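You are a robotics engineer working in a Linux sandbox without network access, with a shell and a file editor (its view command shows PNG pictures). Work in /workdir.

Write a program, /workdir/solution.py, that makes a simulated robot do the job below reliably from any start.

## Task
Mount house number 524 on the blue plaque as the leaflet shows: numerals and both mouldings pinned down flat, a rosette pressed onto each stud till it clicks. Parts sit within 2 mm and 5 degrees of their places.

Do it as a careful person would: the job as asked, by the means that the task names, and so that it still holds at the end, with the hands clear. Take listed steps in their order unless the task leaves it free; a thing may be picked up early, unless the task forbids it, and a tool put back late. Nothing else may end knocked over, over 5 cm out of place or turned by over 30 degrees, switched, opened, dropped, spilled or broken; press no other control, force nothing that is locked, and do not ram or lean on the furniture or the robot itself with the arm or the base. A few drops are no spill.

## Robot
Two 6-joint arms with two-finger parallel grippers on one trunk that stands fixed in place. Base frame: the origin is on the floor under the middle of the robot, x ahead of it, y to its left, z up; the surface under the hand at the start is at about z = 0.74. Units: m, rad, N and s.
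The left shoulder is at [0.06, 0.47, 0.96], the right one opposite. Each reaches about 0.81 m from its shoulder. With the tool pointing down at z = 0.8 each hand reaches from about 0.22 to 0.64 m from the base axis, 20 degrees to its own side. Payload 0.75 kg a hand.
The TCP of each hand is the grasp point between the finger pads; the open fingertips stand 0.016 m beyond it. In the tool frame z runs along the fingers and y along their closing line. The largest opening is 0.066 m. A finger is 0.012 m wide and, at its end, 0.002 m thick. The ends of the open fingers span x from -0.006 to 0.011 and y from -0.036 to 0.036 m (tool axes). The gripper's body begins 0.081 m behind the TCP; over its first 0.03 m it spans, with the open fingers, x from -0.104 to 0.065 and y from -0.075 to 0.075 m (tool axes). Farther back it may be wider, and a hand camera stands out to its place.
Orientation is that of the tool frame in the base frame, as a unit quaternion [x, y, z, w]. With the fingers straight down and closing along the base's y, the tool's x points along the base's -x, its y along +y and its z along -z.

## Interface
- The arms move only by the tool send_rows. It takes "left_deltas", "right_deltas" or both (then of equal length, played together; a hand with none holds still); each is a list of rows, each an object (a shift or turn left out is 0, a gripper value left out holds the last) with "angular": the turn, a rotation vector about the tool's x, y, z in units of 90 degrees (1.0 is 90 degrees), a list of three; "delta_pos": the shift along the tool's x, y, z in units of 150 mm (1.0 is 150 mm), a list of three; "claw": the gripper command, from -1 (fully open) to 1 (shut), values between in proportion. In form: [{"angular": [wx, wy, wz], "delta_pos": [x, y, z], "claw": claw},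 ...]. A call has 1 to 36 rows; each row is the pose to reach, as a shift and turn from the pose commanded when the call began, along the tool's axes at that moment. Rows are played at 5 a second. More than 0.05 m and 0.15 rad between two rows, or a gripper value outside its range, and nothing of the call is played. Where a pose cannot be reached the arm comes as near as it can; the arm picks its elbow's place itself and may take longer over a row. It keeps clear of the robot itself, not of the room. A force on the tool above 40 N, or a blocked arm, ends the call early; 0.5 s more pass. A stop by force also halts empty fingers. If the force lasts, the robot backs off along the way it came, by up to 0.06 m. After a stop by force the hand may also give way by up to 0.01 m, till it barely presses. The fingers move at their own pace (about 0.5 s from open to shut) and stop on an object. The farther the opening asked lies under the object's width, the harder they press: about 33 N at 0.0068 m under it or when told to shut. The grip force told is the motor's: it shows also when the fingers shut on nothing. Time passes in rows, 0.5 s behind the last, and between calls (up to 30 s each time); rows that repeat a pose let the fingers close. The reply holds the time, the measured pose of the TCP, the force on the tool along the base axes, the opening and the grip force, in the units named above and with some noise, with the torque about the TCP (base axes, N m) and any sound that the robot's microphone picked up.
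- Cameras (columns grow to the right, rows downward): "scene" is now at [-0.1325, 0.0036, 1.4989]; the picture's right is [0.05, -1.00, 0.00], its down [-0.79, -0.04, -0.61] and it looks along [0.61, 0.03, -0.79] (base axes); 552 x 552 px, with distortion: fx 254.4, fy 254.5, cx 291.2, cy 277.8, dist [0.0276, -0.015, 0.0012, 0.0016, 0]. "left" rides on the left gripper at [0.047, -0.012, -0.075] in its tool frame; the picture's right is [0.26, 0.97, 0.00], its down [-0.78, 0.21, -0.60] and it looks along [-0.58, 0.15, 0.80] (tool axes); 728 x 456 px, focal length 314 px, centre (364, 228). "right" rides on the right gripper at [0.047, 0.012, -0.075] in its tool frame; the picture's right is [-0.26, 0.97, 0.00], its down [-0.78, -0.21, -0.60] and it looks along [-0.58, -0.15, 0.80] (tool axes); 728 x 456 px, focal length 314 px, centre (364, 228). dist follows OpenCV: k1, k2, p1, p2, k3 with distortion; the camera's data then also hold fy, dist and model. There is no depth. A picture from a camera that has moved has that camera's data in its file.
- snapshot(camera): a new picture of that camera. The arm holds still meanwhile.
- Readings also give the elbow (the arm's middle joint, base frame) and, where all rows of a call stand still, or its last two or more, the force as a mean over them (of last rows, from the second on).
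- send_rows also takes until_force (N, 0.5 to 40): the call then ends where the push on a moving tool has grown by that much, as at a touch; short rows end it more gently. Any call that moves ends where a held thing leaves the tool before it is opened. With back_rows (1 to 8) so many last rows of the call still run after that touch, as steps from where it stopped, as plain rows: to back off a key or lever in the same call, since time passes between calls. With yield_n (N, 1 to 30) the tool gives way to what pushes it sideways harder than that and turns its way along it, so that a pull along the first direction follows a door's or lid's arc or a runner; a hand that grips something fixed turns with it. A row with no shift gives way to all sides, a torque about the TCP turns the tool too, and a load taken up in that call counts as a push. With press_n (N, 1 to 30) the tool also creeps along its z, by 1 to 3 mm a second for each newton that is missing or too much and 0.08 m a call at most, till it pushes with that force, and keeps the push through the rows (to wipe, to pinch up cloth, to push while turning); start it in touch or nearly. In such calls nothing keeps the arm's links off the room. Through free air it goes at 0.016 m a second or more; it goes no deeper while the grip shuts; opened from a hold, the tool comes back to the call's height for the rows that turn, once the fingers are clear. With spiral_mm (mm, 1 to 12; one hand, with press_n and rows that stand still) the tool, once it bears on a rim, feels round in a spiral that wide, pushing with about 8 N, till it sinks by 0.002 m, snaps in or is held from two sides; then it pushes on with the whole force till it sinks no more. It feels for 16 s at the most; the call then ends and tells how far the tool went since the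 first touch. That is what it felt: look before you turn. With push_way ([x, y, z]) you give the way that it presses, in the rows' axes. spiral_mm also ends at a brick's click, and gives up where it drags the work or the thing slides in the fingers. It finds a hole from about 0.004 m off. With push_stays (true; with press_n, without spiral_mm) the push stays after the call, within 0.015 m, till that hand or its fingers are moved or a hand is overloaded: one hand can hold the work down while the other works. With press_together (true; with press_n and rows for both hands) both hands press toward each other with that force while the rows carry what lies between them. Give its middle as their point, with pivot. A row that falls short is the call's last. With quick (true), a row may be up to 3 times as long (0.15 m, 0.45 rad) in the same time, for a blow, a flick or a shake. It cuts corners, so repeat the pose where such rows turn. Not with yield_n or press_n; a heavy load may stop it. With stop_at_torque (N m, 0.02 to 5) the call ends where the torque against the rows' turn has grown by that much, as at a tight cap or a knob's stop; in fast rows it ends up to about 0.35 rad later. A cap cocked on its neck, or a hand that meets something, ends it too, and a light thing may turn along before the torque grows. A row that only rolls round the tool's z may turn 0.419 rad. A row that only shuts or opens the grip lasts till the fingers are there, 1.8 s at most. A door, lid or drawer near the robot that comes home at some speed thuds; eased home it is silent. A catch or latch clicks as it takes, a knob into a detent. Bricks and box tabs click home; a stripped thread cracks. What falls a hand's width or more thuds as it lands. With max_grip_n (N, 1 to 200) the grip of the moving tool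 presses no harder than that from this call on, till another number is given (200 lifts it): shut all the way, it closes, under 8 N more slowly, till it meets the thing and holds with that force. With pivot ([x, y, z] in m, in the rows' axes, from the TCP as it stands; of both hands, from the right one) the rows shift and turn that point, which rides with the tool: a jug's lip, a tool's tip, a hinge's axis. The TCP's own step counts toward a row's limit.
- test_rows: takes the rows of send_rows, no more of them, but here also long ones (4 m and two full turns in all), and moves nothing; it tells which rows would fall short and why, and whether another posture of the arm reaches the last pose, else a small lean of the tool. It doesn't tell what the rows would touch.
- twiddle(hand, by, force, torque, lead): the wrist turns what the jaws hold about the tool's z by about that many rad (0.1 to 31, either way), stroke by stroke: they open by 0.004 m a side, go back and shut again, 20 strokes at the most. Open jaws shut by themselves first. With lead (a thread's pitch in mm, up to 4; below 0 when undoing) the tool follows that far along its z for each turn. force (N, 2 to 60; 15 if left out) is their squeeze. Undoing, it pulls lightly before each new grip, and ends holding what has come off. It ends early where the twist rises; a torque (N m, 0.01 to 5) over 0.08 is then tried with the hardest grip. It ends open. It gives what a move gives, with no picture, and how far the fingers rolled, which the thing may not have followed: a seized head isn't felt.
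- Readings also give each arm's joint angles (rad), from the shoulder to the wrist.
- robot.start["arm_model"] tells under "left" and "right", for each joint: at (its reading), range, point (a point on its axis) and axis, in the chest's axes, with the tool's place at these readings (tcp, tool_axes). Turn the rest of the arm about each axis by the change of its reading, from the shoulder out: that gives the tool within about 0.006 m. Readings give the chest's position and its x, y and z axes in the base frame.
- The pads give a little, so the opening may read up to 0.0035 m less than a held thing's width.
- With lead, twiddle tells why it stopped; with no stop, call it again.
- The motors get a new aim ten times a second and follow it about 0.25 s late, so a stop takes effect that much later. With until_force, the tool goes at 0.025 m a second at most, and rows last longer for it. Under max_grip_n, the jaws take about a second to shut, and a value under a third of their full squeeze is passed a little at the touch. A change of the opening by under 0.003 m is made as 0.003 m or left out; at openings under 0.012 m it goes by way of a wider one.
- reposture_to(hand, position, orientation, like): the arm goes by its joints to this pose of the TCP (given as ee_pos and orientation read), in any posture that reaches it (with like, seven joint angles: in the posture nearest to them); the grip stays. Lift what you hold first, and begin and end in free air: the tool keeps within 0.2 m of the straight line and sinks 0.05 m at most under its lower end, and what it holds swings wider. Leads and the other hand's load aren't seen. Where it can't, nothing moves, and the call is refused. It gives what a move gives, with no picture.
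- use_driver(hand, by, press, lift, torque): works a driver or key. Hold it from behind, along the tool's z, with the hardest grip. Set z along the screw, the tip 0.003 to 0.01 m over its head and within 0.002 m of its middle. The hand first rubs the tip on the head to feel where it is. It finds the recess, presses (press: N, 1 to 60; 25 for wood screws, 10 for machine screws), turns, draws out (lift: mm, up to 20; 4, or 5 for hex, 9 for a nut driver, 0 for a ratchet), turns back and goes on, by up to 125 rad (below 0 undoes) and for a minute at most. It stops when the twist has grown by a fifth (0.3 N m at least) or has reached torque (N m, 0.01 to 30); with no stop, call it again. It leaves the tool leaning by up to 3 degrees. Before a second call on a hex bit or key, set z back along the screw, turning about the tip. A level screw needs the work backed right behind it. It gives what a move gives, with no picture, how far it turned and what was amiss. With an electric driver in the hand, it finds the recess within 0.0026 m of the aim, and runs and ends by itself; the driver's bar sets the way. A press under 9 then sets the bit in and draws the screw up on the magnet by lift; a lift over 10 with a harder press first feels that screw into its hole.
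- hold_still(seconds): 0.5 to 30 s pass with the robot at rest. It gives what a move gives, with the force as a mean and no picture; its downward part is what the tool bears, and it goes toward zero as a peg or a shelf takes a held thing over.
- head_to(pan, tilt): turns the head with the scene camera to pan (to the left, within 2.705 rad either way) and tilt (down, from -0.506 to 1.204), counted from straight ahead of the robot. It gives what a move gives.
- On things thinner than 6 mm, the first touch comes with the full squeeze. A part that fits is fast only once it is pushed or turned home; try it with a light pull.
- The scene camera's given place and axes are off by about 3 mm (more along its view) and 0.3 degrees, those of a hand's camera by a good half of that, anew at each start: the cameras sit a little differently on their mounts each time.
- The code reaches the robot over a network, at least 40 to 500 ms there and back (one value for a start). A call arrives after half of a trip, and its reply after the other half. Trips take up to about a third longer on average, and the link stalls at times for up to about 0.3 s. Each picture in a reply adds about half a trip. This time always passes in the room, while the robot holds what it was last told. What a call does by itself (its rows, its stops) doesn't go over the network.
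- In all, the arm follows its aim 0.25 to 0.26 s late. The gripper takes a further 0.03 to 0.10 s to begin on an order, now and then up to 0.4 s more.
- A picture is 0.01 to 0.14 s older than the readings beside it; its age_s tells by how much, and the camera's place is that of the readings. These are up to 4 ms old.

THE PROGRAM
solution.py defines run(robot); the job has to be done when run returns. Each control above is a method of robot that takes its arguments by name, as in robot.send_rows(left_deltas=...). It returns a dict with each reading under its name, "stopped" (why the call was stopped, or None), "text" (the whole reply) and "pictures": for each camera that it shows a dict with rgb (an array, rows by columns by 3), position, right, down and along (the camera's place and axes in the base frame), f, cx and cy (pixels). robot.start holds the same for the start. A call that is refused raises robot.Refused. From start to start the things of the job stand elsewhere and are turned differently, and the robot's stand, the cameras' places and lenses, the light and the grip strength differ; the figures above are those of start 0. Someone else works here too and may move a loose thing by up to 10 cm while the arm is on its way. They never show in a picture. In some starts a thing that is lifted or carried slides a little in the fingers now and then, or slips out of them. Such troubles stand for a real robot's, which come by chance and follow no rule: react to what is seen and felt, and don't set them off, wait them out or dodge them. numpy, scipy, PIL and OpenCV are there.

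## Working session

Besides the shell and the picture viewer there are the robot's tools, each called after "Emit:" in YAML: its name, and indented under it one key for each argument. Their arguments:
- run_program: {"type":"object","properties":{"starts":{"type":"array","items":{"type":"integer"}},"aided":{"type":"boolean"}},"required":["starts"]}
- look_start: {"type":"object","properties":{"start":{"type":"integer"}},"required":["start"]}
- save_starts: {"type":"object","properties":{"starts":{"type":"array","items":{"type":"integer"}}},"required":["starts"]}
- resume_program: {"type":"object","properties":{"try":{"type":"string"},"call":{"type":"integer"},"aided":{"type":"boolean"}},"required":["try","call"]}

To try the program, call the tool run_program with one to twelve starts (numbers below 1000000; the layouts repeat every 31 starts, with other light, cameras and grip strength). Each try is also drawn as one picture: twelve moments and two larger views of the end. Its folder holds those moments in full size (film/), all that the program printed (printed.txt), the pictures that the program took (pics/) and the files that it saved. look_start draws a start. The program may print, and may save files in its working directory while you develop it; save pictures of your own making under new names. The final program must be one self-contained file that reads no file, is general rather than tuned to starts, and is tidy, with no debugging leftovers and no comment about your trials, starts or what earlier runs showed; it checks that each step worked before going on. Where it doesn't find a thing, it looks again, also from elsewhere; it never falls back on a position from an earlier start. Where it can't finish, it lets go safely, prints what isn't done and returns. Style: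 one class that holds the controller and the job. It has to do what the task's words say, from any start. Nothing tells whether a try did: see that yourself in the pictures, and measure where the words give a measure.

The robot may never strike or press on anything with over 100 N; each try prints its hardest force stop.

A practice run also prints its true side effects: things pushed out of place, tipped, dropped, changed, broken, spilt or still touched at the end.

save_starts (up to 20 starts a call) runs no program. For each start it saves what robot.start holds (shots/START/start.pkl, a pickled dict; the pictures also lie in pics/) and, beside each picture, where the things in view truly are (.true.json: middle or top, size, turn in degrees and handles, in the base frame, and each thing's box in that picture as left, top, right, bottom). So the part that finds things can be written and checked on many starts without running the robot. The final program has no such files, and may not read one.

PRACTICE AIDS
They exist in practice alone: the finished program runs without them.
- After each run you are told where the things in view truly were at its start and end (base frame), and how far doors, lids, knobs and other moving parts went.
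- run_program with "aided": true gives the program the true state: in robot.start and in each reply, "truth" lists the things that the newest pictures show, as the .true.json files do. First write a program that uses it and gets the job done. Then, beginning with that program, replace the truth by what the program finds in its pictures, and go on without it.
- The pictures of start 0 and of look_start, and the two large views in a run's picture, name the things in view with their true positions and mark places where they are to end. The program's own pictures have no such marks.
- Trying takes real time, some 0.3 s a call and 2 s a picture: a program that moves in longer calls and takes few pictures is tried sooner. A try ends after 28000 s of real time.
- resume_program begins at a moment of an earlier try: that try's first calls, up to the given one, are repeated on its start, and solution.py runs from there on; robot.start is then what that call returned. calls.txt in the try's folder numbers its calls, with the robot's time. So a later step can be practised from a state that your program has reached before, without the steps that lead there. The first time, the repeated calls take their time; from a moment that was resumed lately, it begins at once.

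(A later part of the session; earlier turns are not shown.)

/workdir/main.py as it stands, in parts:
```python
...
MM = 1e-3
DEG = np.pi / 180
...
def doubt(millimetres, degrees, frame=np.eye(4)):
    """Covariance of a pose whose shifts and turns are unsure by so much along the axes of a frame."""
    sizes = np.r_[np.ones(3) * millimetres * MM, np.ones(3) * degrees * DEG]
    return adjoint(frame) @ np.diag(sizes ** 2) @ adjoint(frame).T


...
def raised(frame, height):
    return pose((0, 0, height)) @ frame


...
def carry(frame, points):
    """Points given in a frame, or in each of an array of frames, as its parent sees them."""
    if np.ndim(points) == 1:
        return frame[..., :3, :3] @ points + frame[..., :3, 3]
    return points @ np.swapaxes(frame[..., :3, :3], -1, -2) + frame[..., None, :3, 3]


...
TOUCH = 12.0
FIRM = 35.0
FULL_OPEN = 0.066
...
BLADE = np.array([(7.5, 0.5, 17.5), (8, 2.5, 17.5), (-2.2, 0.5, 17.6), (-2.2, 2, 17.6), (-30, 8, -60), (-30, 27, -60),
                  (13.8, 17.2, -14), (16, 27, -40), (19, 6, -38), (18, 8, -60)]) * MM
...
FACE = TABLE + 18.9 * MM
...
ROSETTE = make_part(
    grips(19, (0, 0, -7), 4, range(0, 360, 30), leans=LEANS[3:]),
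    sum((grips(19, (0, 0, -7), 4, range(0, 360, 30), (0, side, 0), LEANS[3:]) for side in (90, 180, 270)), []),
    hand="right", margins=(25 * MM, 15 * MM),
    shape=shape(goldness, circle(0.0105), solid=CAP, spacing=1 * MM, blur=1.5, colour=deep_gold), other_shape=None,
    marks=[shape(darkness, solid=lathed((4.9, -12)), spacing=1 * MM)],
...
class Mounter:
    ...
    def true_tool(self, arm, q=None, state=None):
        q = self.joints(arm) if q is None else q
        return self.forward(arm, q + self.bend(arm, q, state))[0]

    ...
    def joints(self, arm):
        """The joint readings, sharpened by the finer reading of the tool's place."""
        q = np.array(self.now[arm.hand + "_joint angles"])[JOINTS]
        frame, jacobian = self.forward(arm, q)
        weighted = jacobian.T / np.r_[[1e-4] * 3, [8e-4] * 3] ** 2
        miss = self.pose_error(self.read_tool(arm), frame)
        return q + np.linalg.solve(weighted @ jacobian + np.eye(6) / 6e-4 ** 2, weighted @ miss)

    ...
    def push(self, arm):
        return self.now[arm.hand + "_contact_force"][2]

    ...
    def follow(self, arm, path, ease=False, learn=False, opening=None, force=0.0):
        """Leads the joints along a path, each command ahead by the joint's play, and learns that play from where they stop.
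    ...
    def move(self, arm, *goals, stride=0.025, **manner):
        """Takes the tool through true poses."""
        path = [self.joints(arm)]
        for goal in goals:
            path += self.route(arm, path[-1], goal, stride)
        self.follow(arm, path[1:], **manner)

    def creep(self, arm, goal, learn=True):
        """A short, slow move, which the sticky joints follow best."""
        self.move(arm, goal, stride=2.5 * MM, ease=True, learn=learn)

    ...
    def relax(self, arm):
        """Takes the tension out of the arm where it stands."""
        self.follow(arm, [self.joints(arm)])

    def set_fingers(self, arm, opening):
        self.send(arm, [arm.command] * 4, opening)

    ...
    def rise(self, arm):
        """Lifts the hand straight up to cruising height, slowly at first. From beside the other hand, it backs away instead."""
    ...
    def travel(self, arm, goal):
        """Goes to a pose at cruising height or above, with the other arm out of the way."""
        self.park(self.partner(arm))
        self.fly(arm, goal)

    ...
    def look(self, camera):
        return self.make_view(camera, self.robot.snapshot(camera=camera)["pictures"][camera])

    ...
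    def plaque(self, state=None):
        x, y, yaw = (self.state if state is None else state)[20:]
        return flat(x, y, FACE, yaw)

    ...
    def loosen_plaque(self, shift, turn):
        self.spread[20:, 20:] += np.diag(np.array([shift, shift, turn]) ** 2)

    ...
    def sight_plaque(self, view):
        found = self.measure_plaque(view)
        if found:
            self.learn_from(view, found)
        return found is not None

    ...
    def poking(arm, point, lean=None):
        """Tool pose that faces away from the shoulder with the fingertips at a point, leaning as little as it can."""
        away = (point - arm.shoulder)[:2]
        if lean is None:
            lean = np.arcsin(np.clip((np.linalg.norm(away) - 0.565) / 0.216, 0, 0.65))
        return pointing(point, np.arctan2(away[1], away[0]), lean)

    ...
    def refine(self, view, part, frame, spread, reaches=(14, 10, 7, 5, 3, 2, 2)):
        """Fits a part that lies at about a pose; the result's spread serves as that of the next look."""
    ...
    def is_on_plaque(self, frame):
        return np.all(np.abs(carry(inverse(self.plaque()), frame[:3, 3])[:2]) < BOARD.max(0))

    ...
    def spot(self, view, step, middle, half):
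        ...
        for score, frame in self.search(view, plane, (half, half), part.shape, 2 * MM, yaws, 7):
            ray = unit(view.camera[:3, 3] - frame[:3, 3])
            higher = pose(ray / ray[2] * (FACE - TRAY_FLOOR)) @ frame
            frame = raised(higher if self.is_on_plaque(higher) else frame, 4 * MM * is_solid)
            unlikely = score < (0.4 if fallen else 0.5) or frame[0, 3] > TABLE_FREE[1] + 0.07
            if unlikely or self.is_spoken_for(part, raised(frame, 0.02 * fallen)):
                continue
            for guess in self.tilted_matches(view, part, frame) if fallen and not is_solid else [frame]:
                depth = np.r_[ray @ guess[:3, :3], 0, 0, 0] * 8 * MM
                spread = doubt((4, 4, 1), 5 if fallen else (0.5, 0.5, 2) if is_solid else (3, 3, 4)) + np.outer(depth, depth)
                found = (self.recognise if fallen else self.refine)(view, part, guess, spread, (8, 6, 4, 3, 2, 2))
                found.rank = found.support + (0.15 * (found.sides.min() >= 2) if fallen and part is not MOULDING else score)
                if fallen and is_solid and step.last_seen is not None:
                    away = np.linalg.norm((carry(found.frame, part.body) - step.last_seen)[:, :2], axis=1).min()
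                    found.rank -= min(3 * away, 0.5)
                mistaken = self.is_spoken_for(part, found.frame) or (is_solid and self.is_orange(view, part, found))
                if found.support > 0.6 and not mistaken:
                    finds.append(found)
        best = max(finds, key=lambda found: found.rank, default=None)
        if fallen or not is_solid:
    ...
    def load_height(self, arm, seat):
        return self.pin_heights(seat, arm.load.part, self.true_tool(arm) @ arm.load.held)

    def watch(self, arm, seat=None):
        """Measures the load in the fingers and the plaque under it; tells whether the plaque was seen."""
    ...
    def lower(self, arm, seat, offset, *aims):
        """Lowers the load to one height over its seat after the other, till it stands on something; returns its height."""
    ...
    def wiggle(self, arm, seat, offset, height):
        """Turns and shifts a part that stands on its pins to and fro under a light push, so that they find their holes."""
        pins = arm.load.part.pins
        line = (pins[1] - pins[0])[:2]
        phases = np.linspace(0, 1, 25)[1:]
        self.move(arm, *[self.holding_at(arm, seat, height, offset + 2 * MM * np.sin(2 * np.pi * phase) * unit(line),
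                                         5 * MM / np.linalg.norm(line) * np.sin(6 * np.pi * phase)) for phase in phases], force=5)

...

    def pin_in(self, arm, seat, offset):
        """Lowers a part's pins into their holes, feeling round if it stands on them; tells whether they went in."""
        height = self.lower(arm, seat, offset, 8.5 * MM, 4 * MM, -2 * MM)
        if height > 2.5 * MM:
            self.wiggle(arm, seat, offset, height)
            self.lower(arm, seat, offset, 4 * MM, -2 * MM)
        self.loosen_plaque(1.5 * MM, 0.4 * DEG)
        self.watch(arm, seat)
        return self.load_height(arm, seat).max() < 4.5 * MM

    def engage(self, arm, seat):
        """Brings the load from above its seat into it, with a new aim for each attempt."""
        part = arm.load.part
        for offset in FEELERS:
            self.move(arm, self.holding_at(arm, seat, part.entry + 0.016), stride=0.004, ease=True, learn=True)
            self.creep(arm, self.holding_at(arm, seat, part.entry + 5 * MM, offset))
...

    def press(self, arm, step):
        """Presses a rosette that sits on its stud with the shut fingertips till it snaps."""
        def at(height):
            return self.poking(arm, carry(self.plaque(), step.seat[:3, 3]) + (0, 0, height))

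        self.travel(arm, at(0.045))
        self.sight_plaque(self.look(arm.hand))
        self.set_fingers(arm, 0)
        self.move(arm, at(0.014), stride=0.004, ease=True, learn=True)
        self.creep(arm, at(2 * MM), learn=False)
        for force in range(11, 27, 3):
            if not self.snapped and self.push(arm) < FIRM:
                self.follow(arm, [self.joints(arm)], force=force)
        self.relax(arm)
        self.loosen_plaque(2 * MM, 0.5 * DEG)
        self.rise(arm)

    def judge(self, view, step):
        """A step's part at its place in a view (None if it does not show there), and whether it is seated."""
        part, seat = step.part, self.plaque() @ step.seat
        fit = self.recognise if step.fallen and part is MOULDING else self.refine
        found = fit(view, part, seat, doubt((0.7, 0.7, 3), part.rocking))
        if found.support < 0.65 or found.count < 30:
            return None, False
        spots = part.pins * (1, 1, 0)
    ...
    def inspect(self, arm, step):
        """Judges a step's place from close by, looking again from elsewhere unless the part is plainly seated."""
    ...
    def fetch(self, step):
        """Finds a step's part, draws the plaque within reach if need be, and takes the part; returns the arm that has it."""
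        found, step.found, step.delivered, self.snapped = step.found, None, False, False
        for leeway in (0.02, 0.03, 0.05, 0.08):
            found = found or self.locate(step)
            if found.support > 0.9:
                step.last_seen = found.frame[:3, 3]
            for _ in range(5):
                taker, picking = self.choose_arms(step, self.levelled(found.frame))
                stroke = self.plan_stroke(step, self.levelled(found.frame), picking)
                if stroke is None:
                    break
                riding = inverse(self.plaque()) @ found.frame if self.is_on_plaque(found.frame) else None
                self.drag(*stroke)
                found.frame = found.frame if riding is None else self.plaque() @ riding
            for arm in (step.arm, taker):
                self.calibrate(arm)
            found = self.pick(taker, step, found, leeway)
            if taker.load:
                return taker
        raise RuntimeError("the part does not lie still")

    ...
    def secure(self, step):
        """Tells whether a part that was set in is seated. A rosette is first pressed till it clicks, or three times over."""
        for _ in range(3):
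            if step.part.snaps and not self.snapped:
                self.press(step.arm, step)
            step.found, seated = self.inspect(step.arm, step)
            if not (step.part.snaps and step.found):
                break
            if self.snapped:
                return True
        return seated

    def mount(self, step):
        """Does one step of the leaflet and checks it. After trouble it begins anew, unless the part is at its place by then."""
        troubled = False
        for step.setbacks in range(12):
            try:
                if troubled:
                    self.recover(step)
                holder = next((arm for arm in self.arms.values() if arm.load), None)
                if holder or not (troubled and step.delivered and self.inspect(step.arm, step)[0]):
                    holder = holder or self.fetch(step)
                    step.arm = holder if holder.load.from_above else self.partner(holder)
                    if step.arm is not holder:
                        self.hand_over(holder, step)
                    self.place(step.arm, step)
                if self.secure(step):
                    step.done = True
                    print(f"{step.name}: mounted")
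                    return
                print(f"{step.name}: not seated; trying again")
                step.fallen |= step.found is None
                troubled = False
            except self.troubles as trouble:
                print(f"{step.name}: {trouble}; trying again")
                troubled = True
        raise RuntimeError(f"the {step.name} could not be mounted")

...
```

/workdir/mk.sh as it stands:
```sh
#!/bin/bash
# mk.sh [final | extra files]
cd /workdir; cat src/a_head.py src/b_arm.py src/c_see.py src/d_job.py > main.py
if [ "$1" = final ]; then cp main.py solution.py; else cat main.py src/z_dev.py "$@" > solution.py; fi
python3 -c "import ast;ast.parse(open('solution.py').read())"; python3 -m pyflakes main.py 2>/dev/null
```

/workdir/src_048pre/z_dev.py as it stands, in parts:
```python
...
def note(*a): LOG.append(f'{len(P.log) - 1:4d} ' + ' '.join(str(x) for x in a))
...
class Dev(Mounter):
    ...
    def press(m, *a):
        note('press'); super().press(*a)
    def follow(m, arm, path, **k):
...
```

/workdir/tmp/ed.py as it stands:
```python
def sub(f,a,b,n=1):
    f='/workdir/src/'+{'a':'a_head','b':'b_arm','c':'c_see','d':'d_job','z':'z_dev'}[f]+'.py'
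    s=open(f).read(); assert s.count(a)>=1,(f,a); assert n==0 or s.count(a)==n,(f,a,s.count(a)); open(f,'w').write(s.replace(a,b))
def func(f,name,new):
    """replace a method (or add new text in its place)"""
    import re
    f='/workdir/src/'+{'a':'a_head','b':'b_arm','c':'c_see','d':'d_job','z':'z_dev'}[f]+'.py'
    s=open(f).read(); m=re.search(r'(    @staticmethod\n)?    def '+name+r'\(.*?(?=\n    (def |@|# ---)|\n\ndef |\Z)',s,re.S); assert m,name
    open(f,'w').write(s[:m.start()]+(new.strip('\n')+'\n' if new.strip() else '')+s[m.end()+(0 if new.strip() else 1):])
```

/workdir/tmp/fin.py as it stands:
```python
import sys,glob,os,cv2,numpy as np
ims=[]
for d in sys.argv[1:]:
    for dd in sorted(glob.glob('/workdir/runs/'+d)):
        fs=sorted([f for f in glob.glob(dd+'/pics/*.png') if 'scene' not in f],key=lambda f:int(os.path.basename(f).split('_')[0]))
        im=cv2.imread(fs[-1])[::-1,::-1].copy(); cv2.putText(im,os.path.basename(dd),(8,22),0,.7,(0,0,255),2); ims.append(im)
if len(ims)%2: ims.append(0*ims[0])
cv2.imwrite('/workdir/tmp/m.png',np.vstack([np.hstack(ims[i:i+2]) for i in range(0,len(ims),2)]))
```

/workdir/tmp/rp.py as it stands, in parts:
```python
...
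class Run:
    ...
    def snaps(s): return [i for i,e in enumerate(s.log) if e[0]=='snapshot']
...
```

```bash
cd /workdir/tmp; cat > e49.py <<'EOF'
from ed import *
sub('a','FIRM = 35.0','FIRM = 29.0')
sub('d','''                depth = np.r_[ray @ guess[:3, :3], 0, 0, 0] * 8 * MM
                spread = doubt((4, 4, 1), 5 if fallen else (0.5, 0.5, 2) if is_solid else (3, 3, 4)) + np.outer(depth, depth)
''','''                depth = np.r_[ray @ guess[:3, :3], 0, 0, 0] * 8 * MM
                askew = 5 if fallen else (0.5, 0.5, 2) if is_solid else (3, 3, 4)
                spread = doubt((4, 4, 1), 12 if part.snaps and self.is_on_plaque(guess) else askew) + np.outer(depth, depth)
''')
func('d','press','''
    def press(self, arm, step):
        """Presses a rosette with the shut fingertips till it snaps. Tells whether it sat on its stud, and so was pressed."""
        def at(height):
            return self.poking(arm, carry(self.plaque(), step.seat[:3, 3]) + (0, 0, height))

        self.travel(arm, at(0.045))
        view = self.look(arm.hand)
        self.sight_plaque(view)
        resting = raised(self.plaque() @ step.seat, 2 * MM)
        found = self.refine(view, ROSETTE, resting, doubt((0.7, 0.7, 3), ROSETTE.rocking))
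        if found.support < 0.4 or found.frame[2, 3] > resting[2, 3] + 3.5 * MM:
            return False
        self.set_fingers(arm, 0)
        self.move(arm, at(0.014), stride=0.004, ease=True, learn=True)
        self.creep(arm, at(2 * MM), learn=False)
        for force in range(11, 27, 3):
            if not self.snapped and self.push(arm) < FIRM:
                self.follow(arm, [self.joints(arm)], force=force)
        self.relax(arm)
        self.loosen_plaque(2 * MM, 0.5 * DEG)
        self.rise(arm)
        return True
''')
sub('d','''            if step.part.snaps and not self.snapped:
                self.press(step.arm, step)
            step.found, seated = self.inspect(step.arm, step)
            if not (step''','''            if step.part.snaps and not self.snapped and not self.press(step.arm, step):
                return False
            step.found, seated = self.inspect(step.arm, step)
            if not (step''')
sub('d','''                step.fallen |= step.found is None
''','')
sub('d','''        found, step.found, step.delivered, self.snapped = ''','''        step.fallen |= step.delivered and step.found is None
        found, step.found, step.delivered, self.snapped = ''')
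func('d','pin_in','''
    def pin_in(self, arm, seat, offset):
        """Lowers a part's pins into their holes, feeling round if it stands on them; tells whether they went in.

        A part that lies deep in the hand stays some way up, since the fingertips come to stand on the plaque.
        """
        height = self.lower(arm, seat, offset, 8.5 * MM, 4 * MM, -2 * MM)
        if height > 2.5 * MM:
            self.wiggle(arm, seat, offset, height)
            self.lower(arm, seat, offset, 4 * MM, -2 * MM)
        self.loosen_plaque(1.5 * MM, 0.4 * DEG)
        self.watch(arm, seat)
        heights, fingertips = self.load_height(arm, seat), carry(self.true_tool(arm), BLADE)[:, 2].min()
        return heights.max() < 4.5 * MM or (heights.mean() < 6.5 * MM and fingertips < FACE + 1.5 * MM)
''')
sub('z',"note('press'); super().press(*a)","note('press'); r = super().press(*a); note('  pressed', r); return r")
EOF
python3 e49.py; cd ..; ./mk.sh; awk 'length>130{print FILENAME": "FNR}' src/[a-d]*.py; cd tmp; python3 fin.py 049_start100 049_start101; grep -h "mounted\|review" -A0 ../runs/049_start101/notes.txt; grep -c "heard: snap" ../runs/049_start*/notes.txt
```

```text
  55 >> numeral 5: mounted 
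--
  83 >> numeral 2: mounted 
--
 109 >> numeral 4: mounted 
--
 176 >> lower moulding: mounted 
--
 202 >> upper moulding: mounted 
--
 237 >> lower left rosette: mounted 
--
 271 >> upper left rosette: mounted 
--
 313 >> lower right rosette: mounted 
--
 350 >> upper right rosette: mounted 
 350 ===== review t 649.7
--
 357 >> House number 524 is mounted. 
../runs/049_start100/notes.txt:4
../runs/049_start101/notes.txt:4
../runs/049_start102/notes.txt:4
../runs/049_start103/notes.txt:4
../runs/049_start84/notes.txt:4
../runs/049_start88/notes.txt:4
../runs/049_start94/notes.txt:4
../runs/049_start95/notes.txt:4
../runs/049_start96/notes.txt:4
../runs/049_start97/notes.txt:4
../runs/049_start98/notes.txt:4
../runs/049_start99/notes.txt:4
```

View /workdir/tmp/m.png

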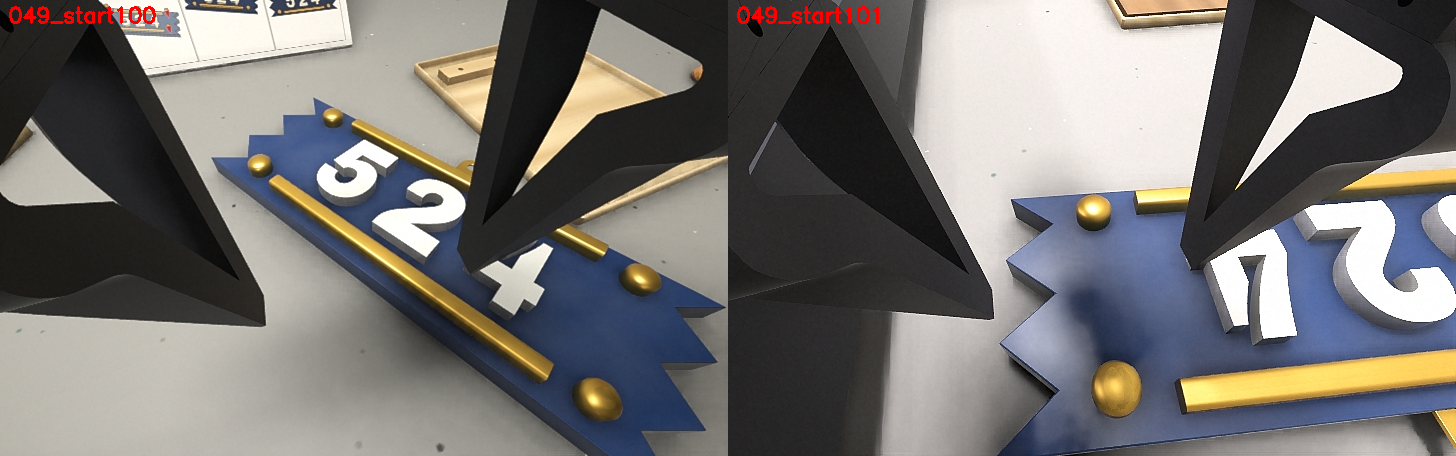

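```bash
cd /workdir/tmp; awk '/===== review/{p=1} p' ../runs/049_start101/notes.txt | cut -c1-150; python3 - <<'EOF'
from rp import *
R = Run(49, 101); s = [i for i in R.snaps() if i > 350]
cv2.imwrite('m.png', cv2.imread(R.files[s[0], 'right'])[::-1, ::-1])
EOF
cd ../runs; for d in 049_start*; do echo $d wiggles $(grep -c wiggle $d/notes.txt) attempts $(grep -c "creep aim .* 15\. *\] \|creep aim .* 10.5\] " $d/notes.txt) loadNone $(grep -c "load None" $d/notes.txt) plaqueNone $(grep -c "plaque . None" $d/notes.txt) drags $(grep -c " drag " $d/notes.txt); done; grep -B8 -A6 "no longer" 049_start94/notes.txt | cut -c1-170
```

```text
 350 ===== review t 649.7
 352   plaque r rings 0 sup 0.85 n 594 d [-0.6  0.2 -0.7  0.1 -0.  -0.1] at [ 419.5 -105.1  170.7]
 352   refine judge sup 1.00 n 154 sides [33 39 55 35] [ 488.8 -116.1  769.6    0.3   -0.   170.7] d [-0.1  0.1 -0.2 -0.  -0.2  0. ]
 352   refine judge sup 0.99 n 202 sides [59 61 67 69] [ 419.8 -104.7  769.2    0.2    0.1  170.6] d [-0.2 -0.  -0.6  0.1 -0.1 -0.1]
 352   refine judge sup 1.00 n 168 sides [46 70 24 28] [350.6 -93.4 769.5   0.5  -0.3 170.6] d [-0.1  0.1 -0.3 -0.2 -0.3 -0.1]
 352   refine judge sup 0.99 n 322 sides [  9   9 155 151] [ 411.5 -155.3  768.6    0.2   -0.   170.6] d [-0.2  0.3 -1.2  0.  -0.1 -0.1]
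 352   refine judge sup 1.00 n 208 sides [  0   0 101 107] [427.9 -54.3 767.9  -0.5   0.  170.4] d [-0.  -0.  -1.9 -0.   0.3 -0.2]
 352   refine judge sup 1.00 n 92 sides [24 26 33 35] [ 550.3 -173.2  770.7   -0.     0.   170.7] d [-0.   0.4 -0.2  0.   0.  -0. ]
 352   refine judge sup 0.89 n 80 sides [17 24 30 31] [ 274.2 -127.3  770.5   -0.     0.   170.7] d [-0.2 -0.1 -0.4  0.   0.  -0. ]
 352   refine judge sup 1.00 n 47 sides [ 9 17 33  0] [565.4 -82.4 770.6  -0.    0.  170.7] d [-0.2  0.4 -0.3  0.   0.  -0. ]
 352   refine judge sup 0.00 n 0 sides [0 0 0 0] [288.9 -36.5 770.9   0.    0.  170.7] d [ 0.  0.  0.  0. -0. -0.]
 354   plaque r rings 0 sup 0.92 n 405 d [ 0.5 -0.7  0.2 -0.1 -0.   0. ] at [ 419.2 -103.8  170.7]
 354   refine judge sup 0.95 n 87 sides [29 32 24 26] [288.3 -36.3 771.7  -0.   -0.  170.7] d [ 0.2  0.   0.8 -0.   0.  -0. ]
 354 recover
 355 recover
 357 recover
 357 recover
 357 >> House number 524 is mounted. 
049_start100 wiggles 1 attempts 10 loadNone 0 plaqueNone 2 drags 1
049_start101 wiggles 3 attempts 10 loadNone 0 plaqueNone 2 drags 3
049_start102 wiggles 4 attempts 9 loadNone 0 plaqueNone 2 drags 2
049_start103 wiggles 0 attempts 9 loadNone 0 plaqueNone 2 drags 3
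049_start84 wiggles 5 attempts 12 loadNone 0 plaqueNone 1 drags 5
049_start88 wiggles 2 attempts 9 loadNone 0 plaqueNone 2 drags 1
049_start94 wiggles 2 attempts 13 loadNone 0 plaqueNone 5 drags 6
049_start95 wiggles 5 attempts 12 loadNone 0 plaqueNone 3 drags 3
049_start96 wiggles 2 attempts 9 loadNone 0 plaqueNone 3 drags 2
049_start97 wiggles 21 attempts 27 loadNone 0 plaqueNone 2 drags 4
049_start98 wiggles 2 attempts 9 loadNone 0 plaqueNone 2 drags 3
049_start99 wiggles 5 attempts 13 loadNone 0 plaqueNone 4 drags 4
 224 drag right [-0.14   0.046] [-0.01  -0.039] expect [407.7 -99.3 162.9]
 227   plaque r rings 0 sup 0.96 n 213 d [ 0.2  0.2  0.  -0.  -0.1  0.1] at [409.4 -74.3 169.2]
 229     creep err [0.6 0.2 1.6] F 5.6
 229     sink [ 0.6  0.2 -1.4] [ 0.6  0.2 -1.4]
 236   plaque r rings 0 sup 0.93 n 755 d [-0.3 -1.3 -0.2 -0.   0.  -0.2] at [403.  -90.3 163.9]
 236 grip right 2 placer right lean 16 tilt 0 strain 0.64 0.86
 239   refine pick sup 0.00 n 0 sides [0 0 0 0] [ 636.6 -430.6  755.6   -0.    -0.     0. ] d [ 0.  0. -0. -0.  0. -0.]
 239   spot None
 239 >> lower left rosette: the part is no longer where it was; trying again 
 239 recover
 243   spot sup 0.97 n 87 sides [24 30 33 30] [ 603.3 -361.7  755.5   -0.     0.    21.9]
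 243 grip right 2 placer right lean 16 tilt 0 strain 0.64 0.86
 246   refine pick sup 0.96 n 86 sides [24 24 32 30] [ 603.2 -361.9  756.1   -0.     0.    21.8] d [-0.1 -0.1  0.6  0.   0.  -0.1]
 249   refine pick sup 0.95 n 88 sides [27 24 32 29] [ 603.1 -361.9  756.5   -0.     0.    21.7] d [-0.1  0.1  0.4  0.   0.  -0.1]
 250     sink [-0.4 -0.6 -0.2] [-0.4 -0.6 -0.2]
```

View /workdir/tmp/m.png

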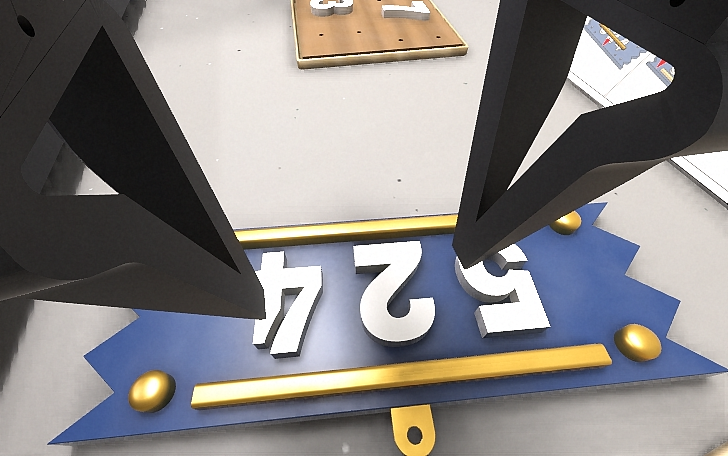

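```bash
cd /workdir; cp -r src src_050; ./mk.sh; md5sum solution.py
```

```text
5adcdecccf4329d0d79b959733c22643  solution.py
```

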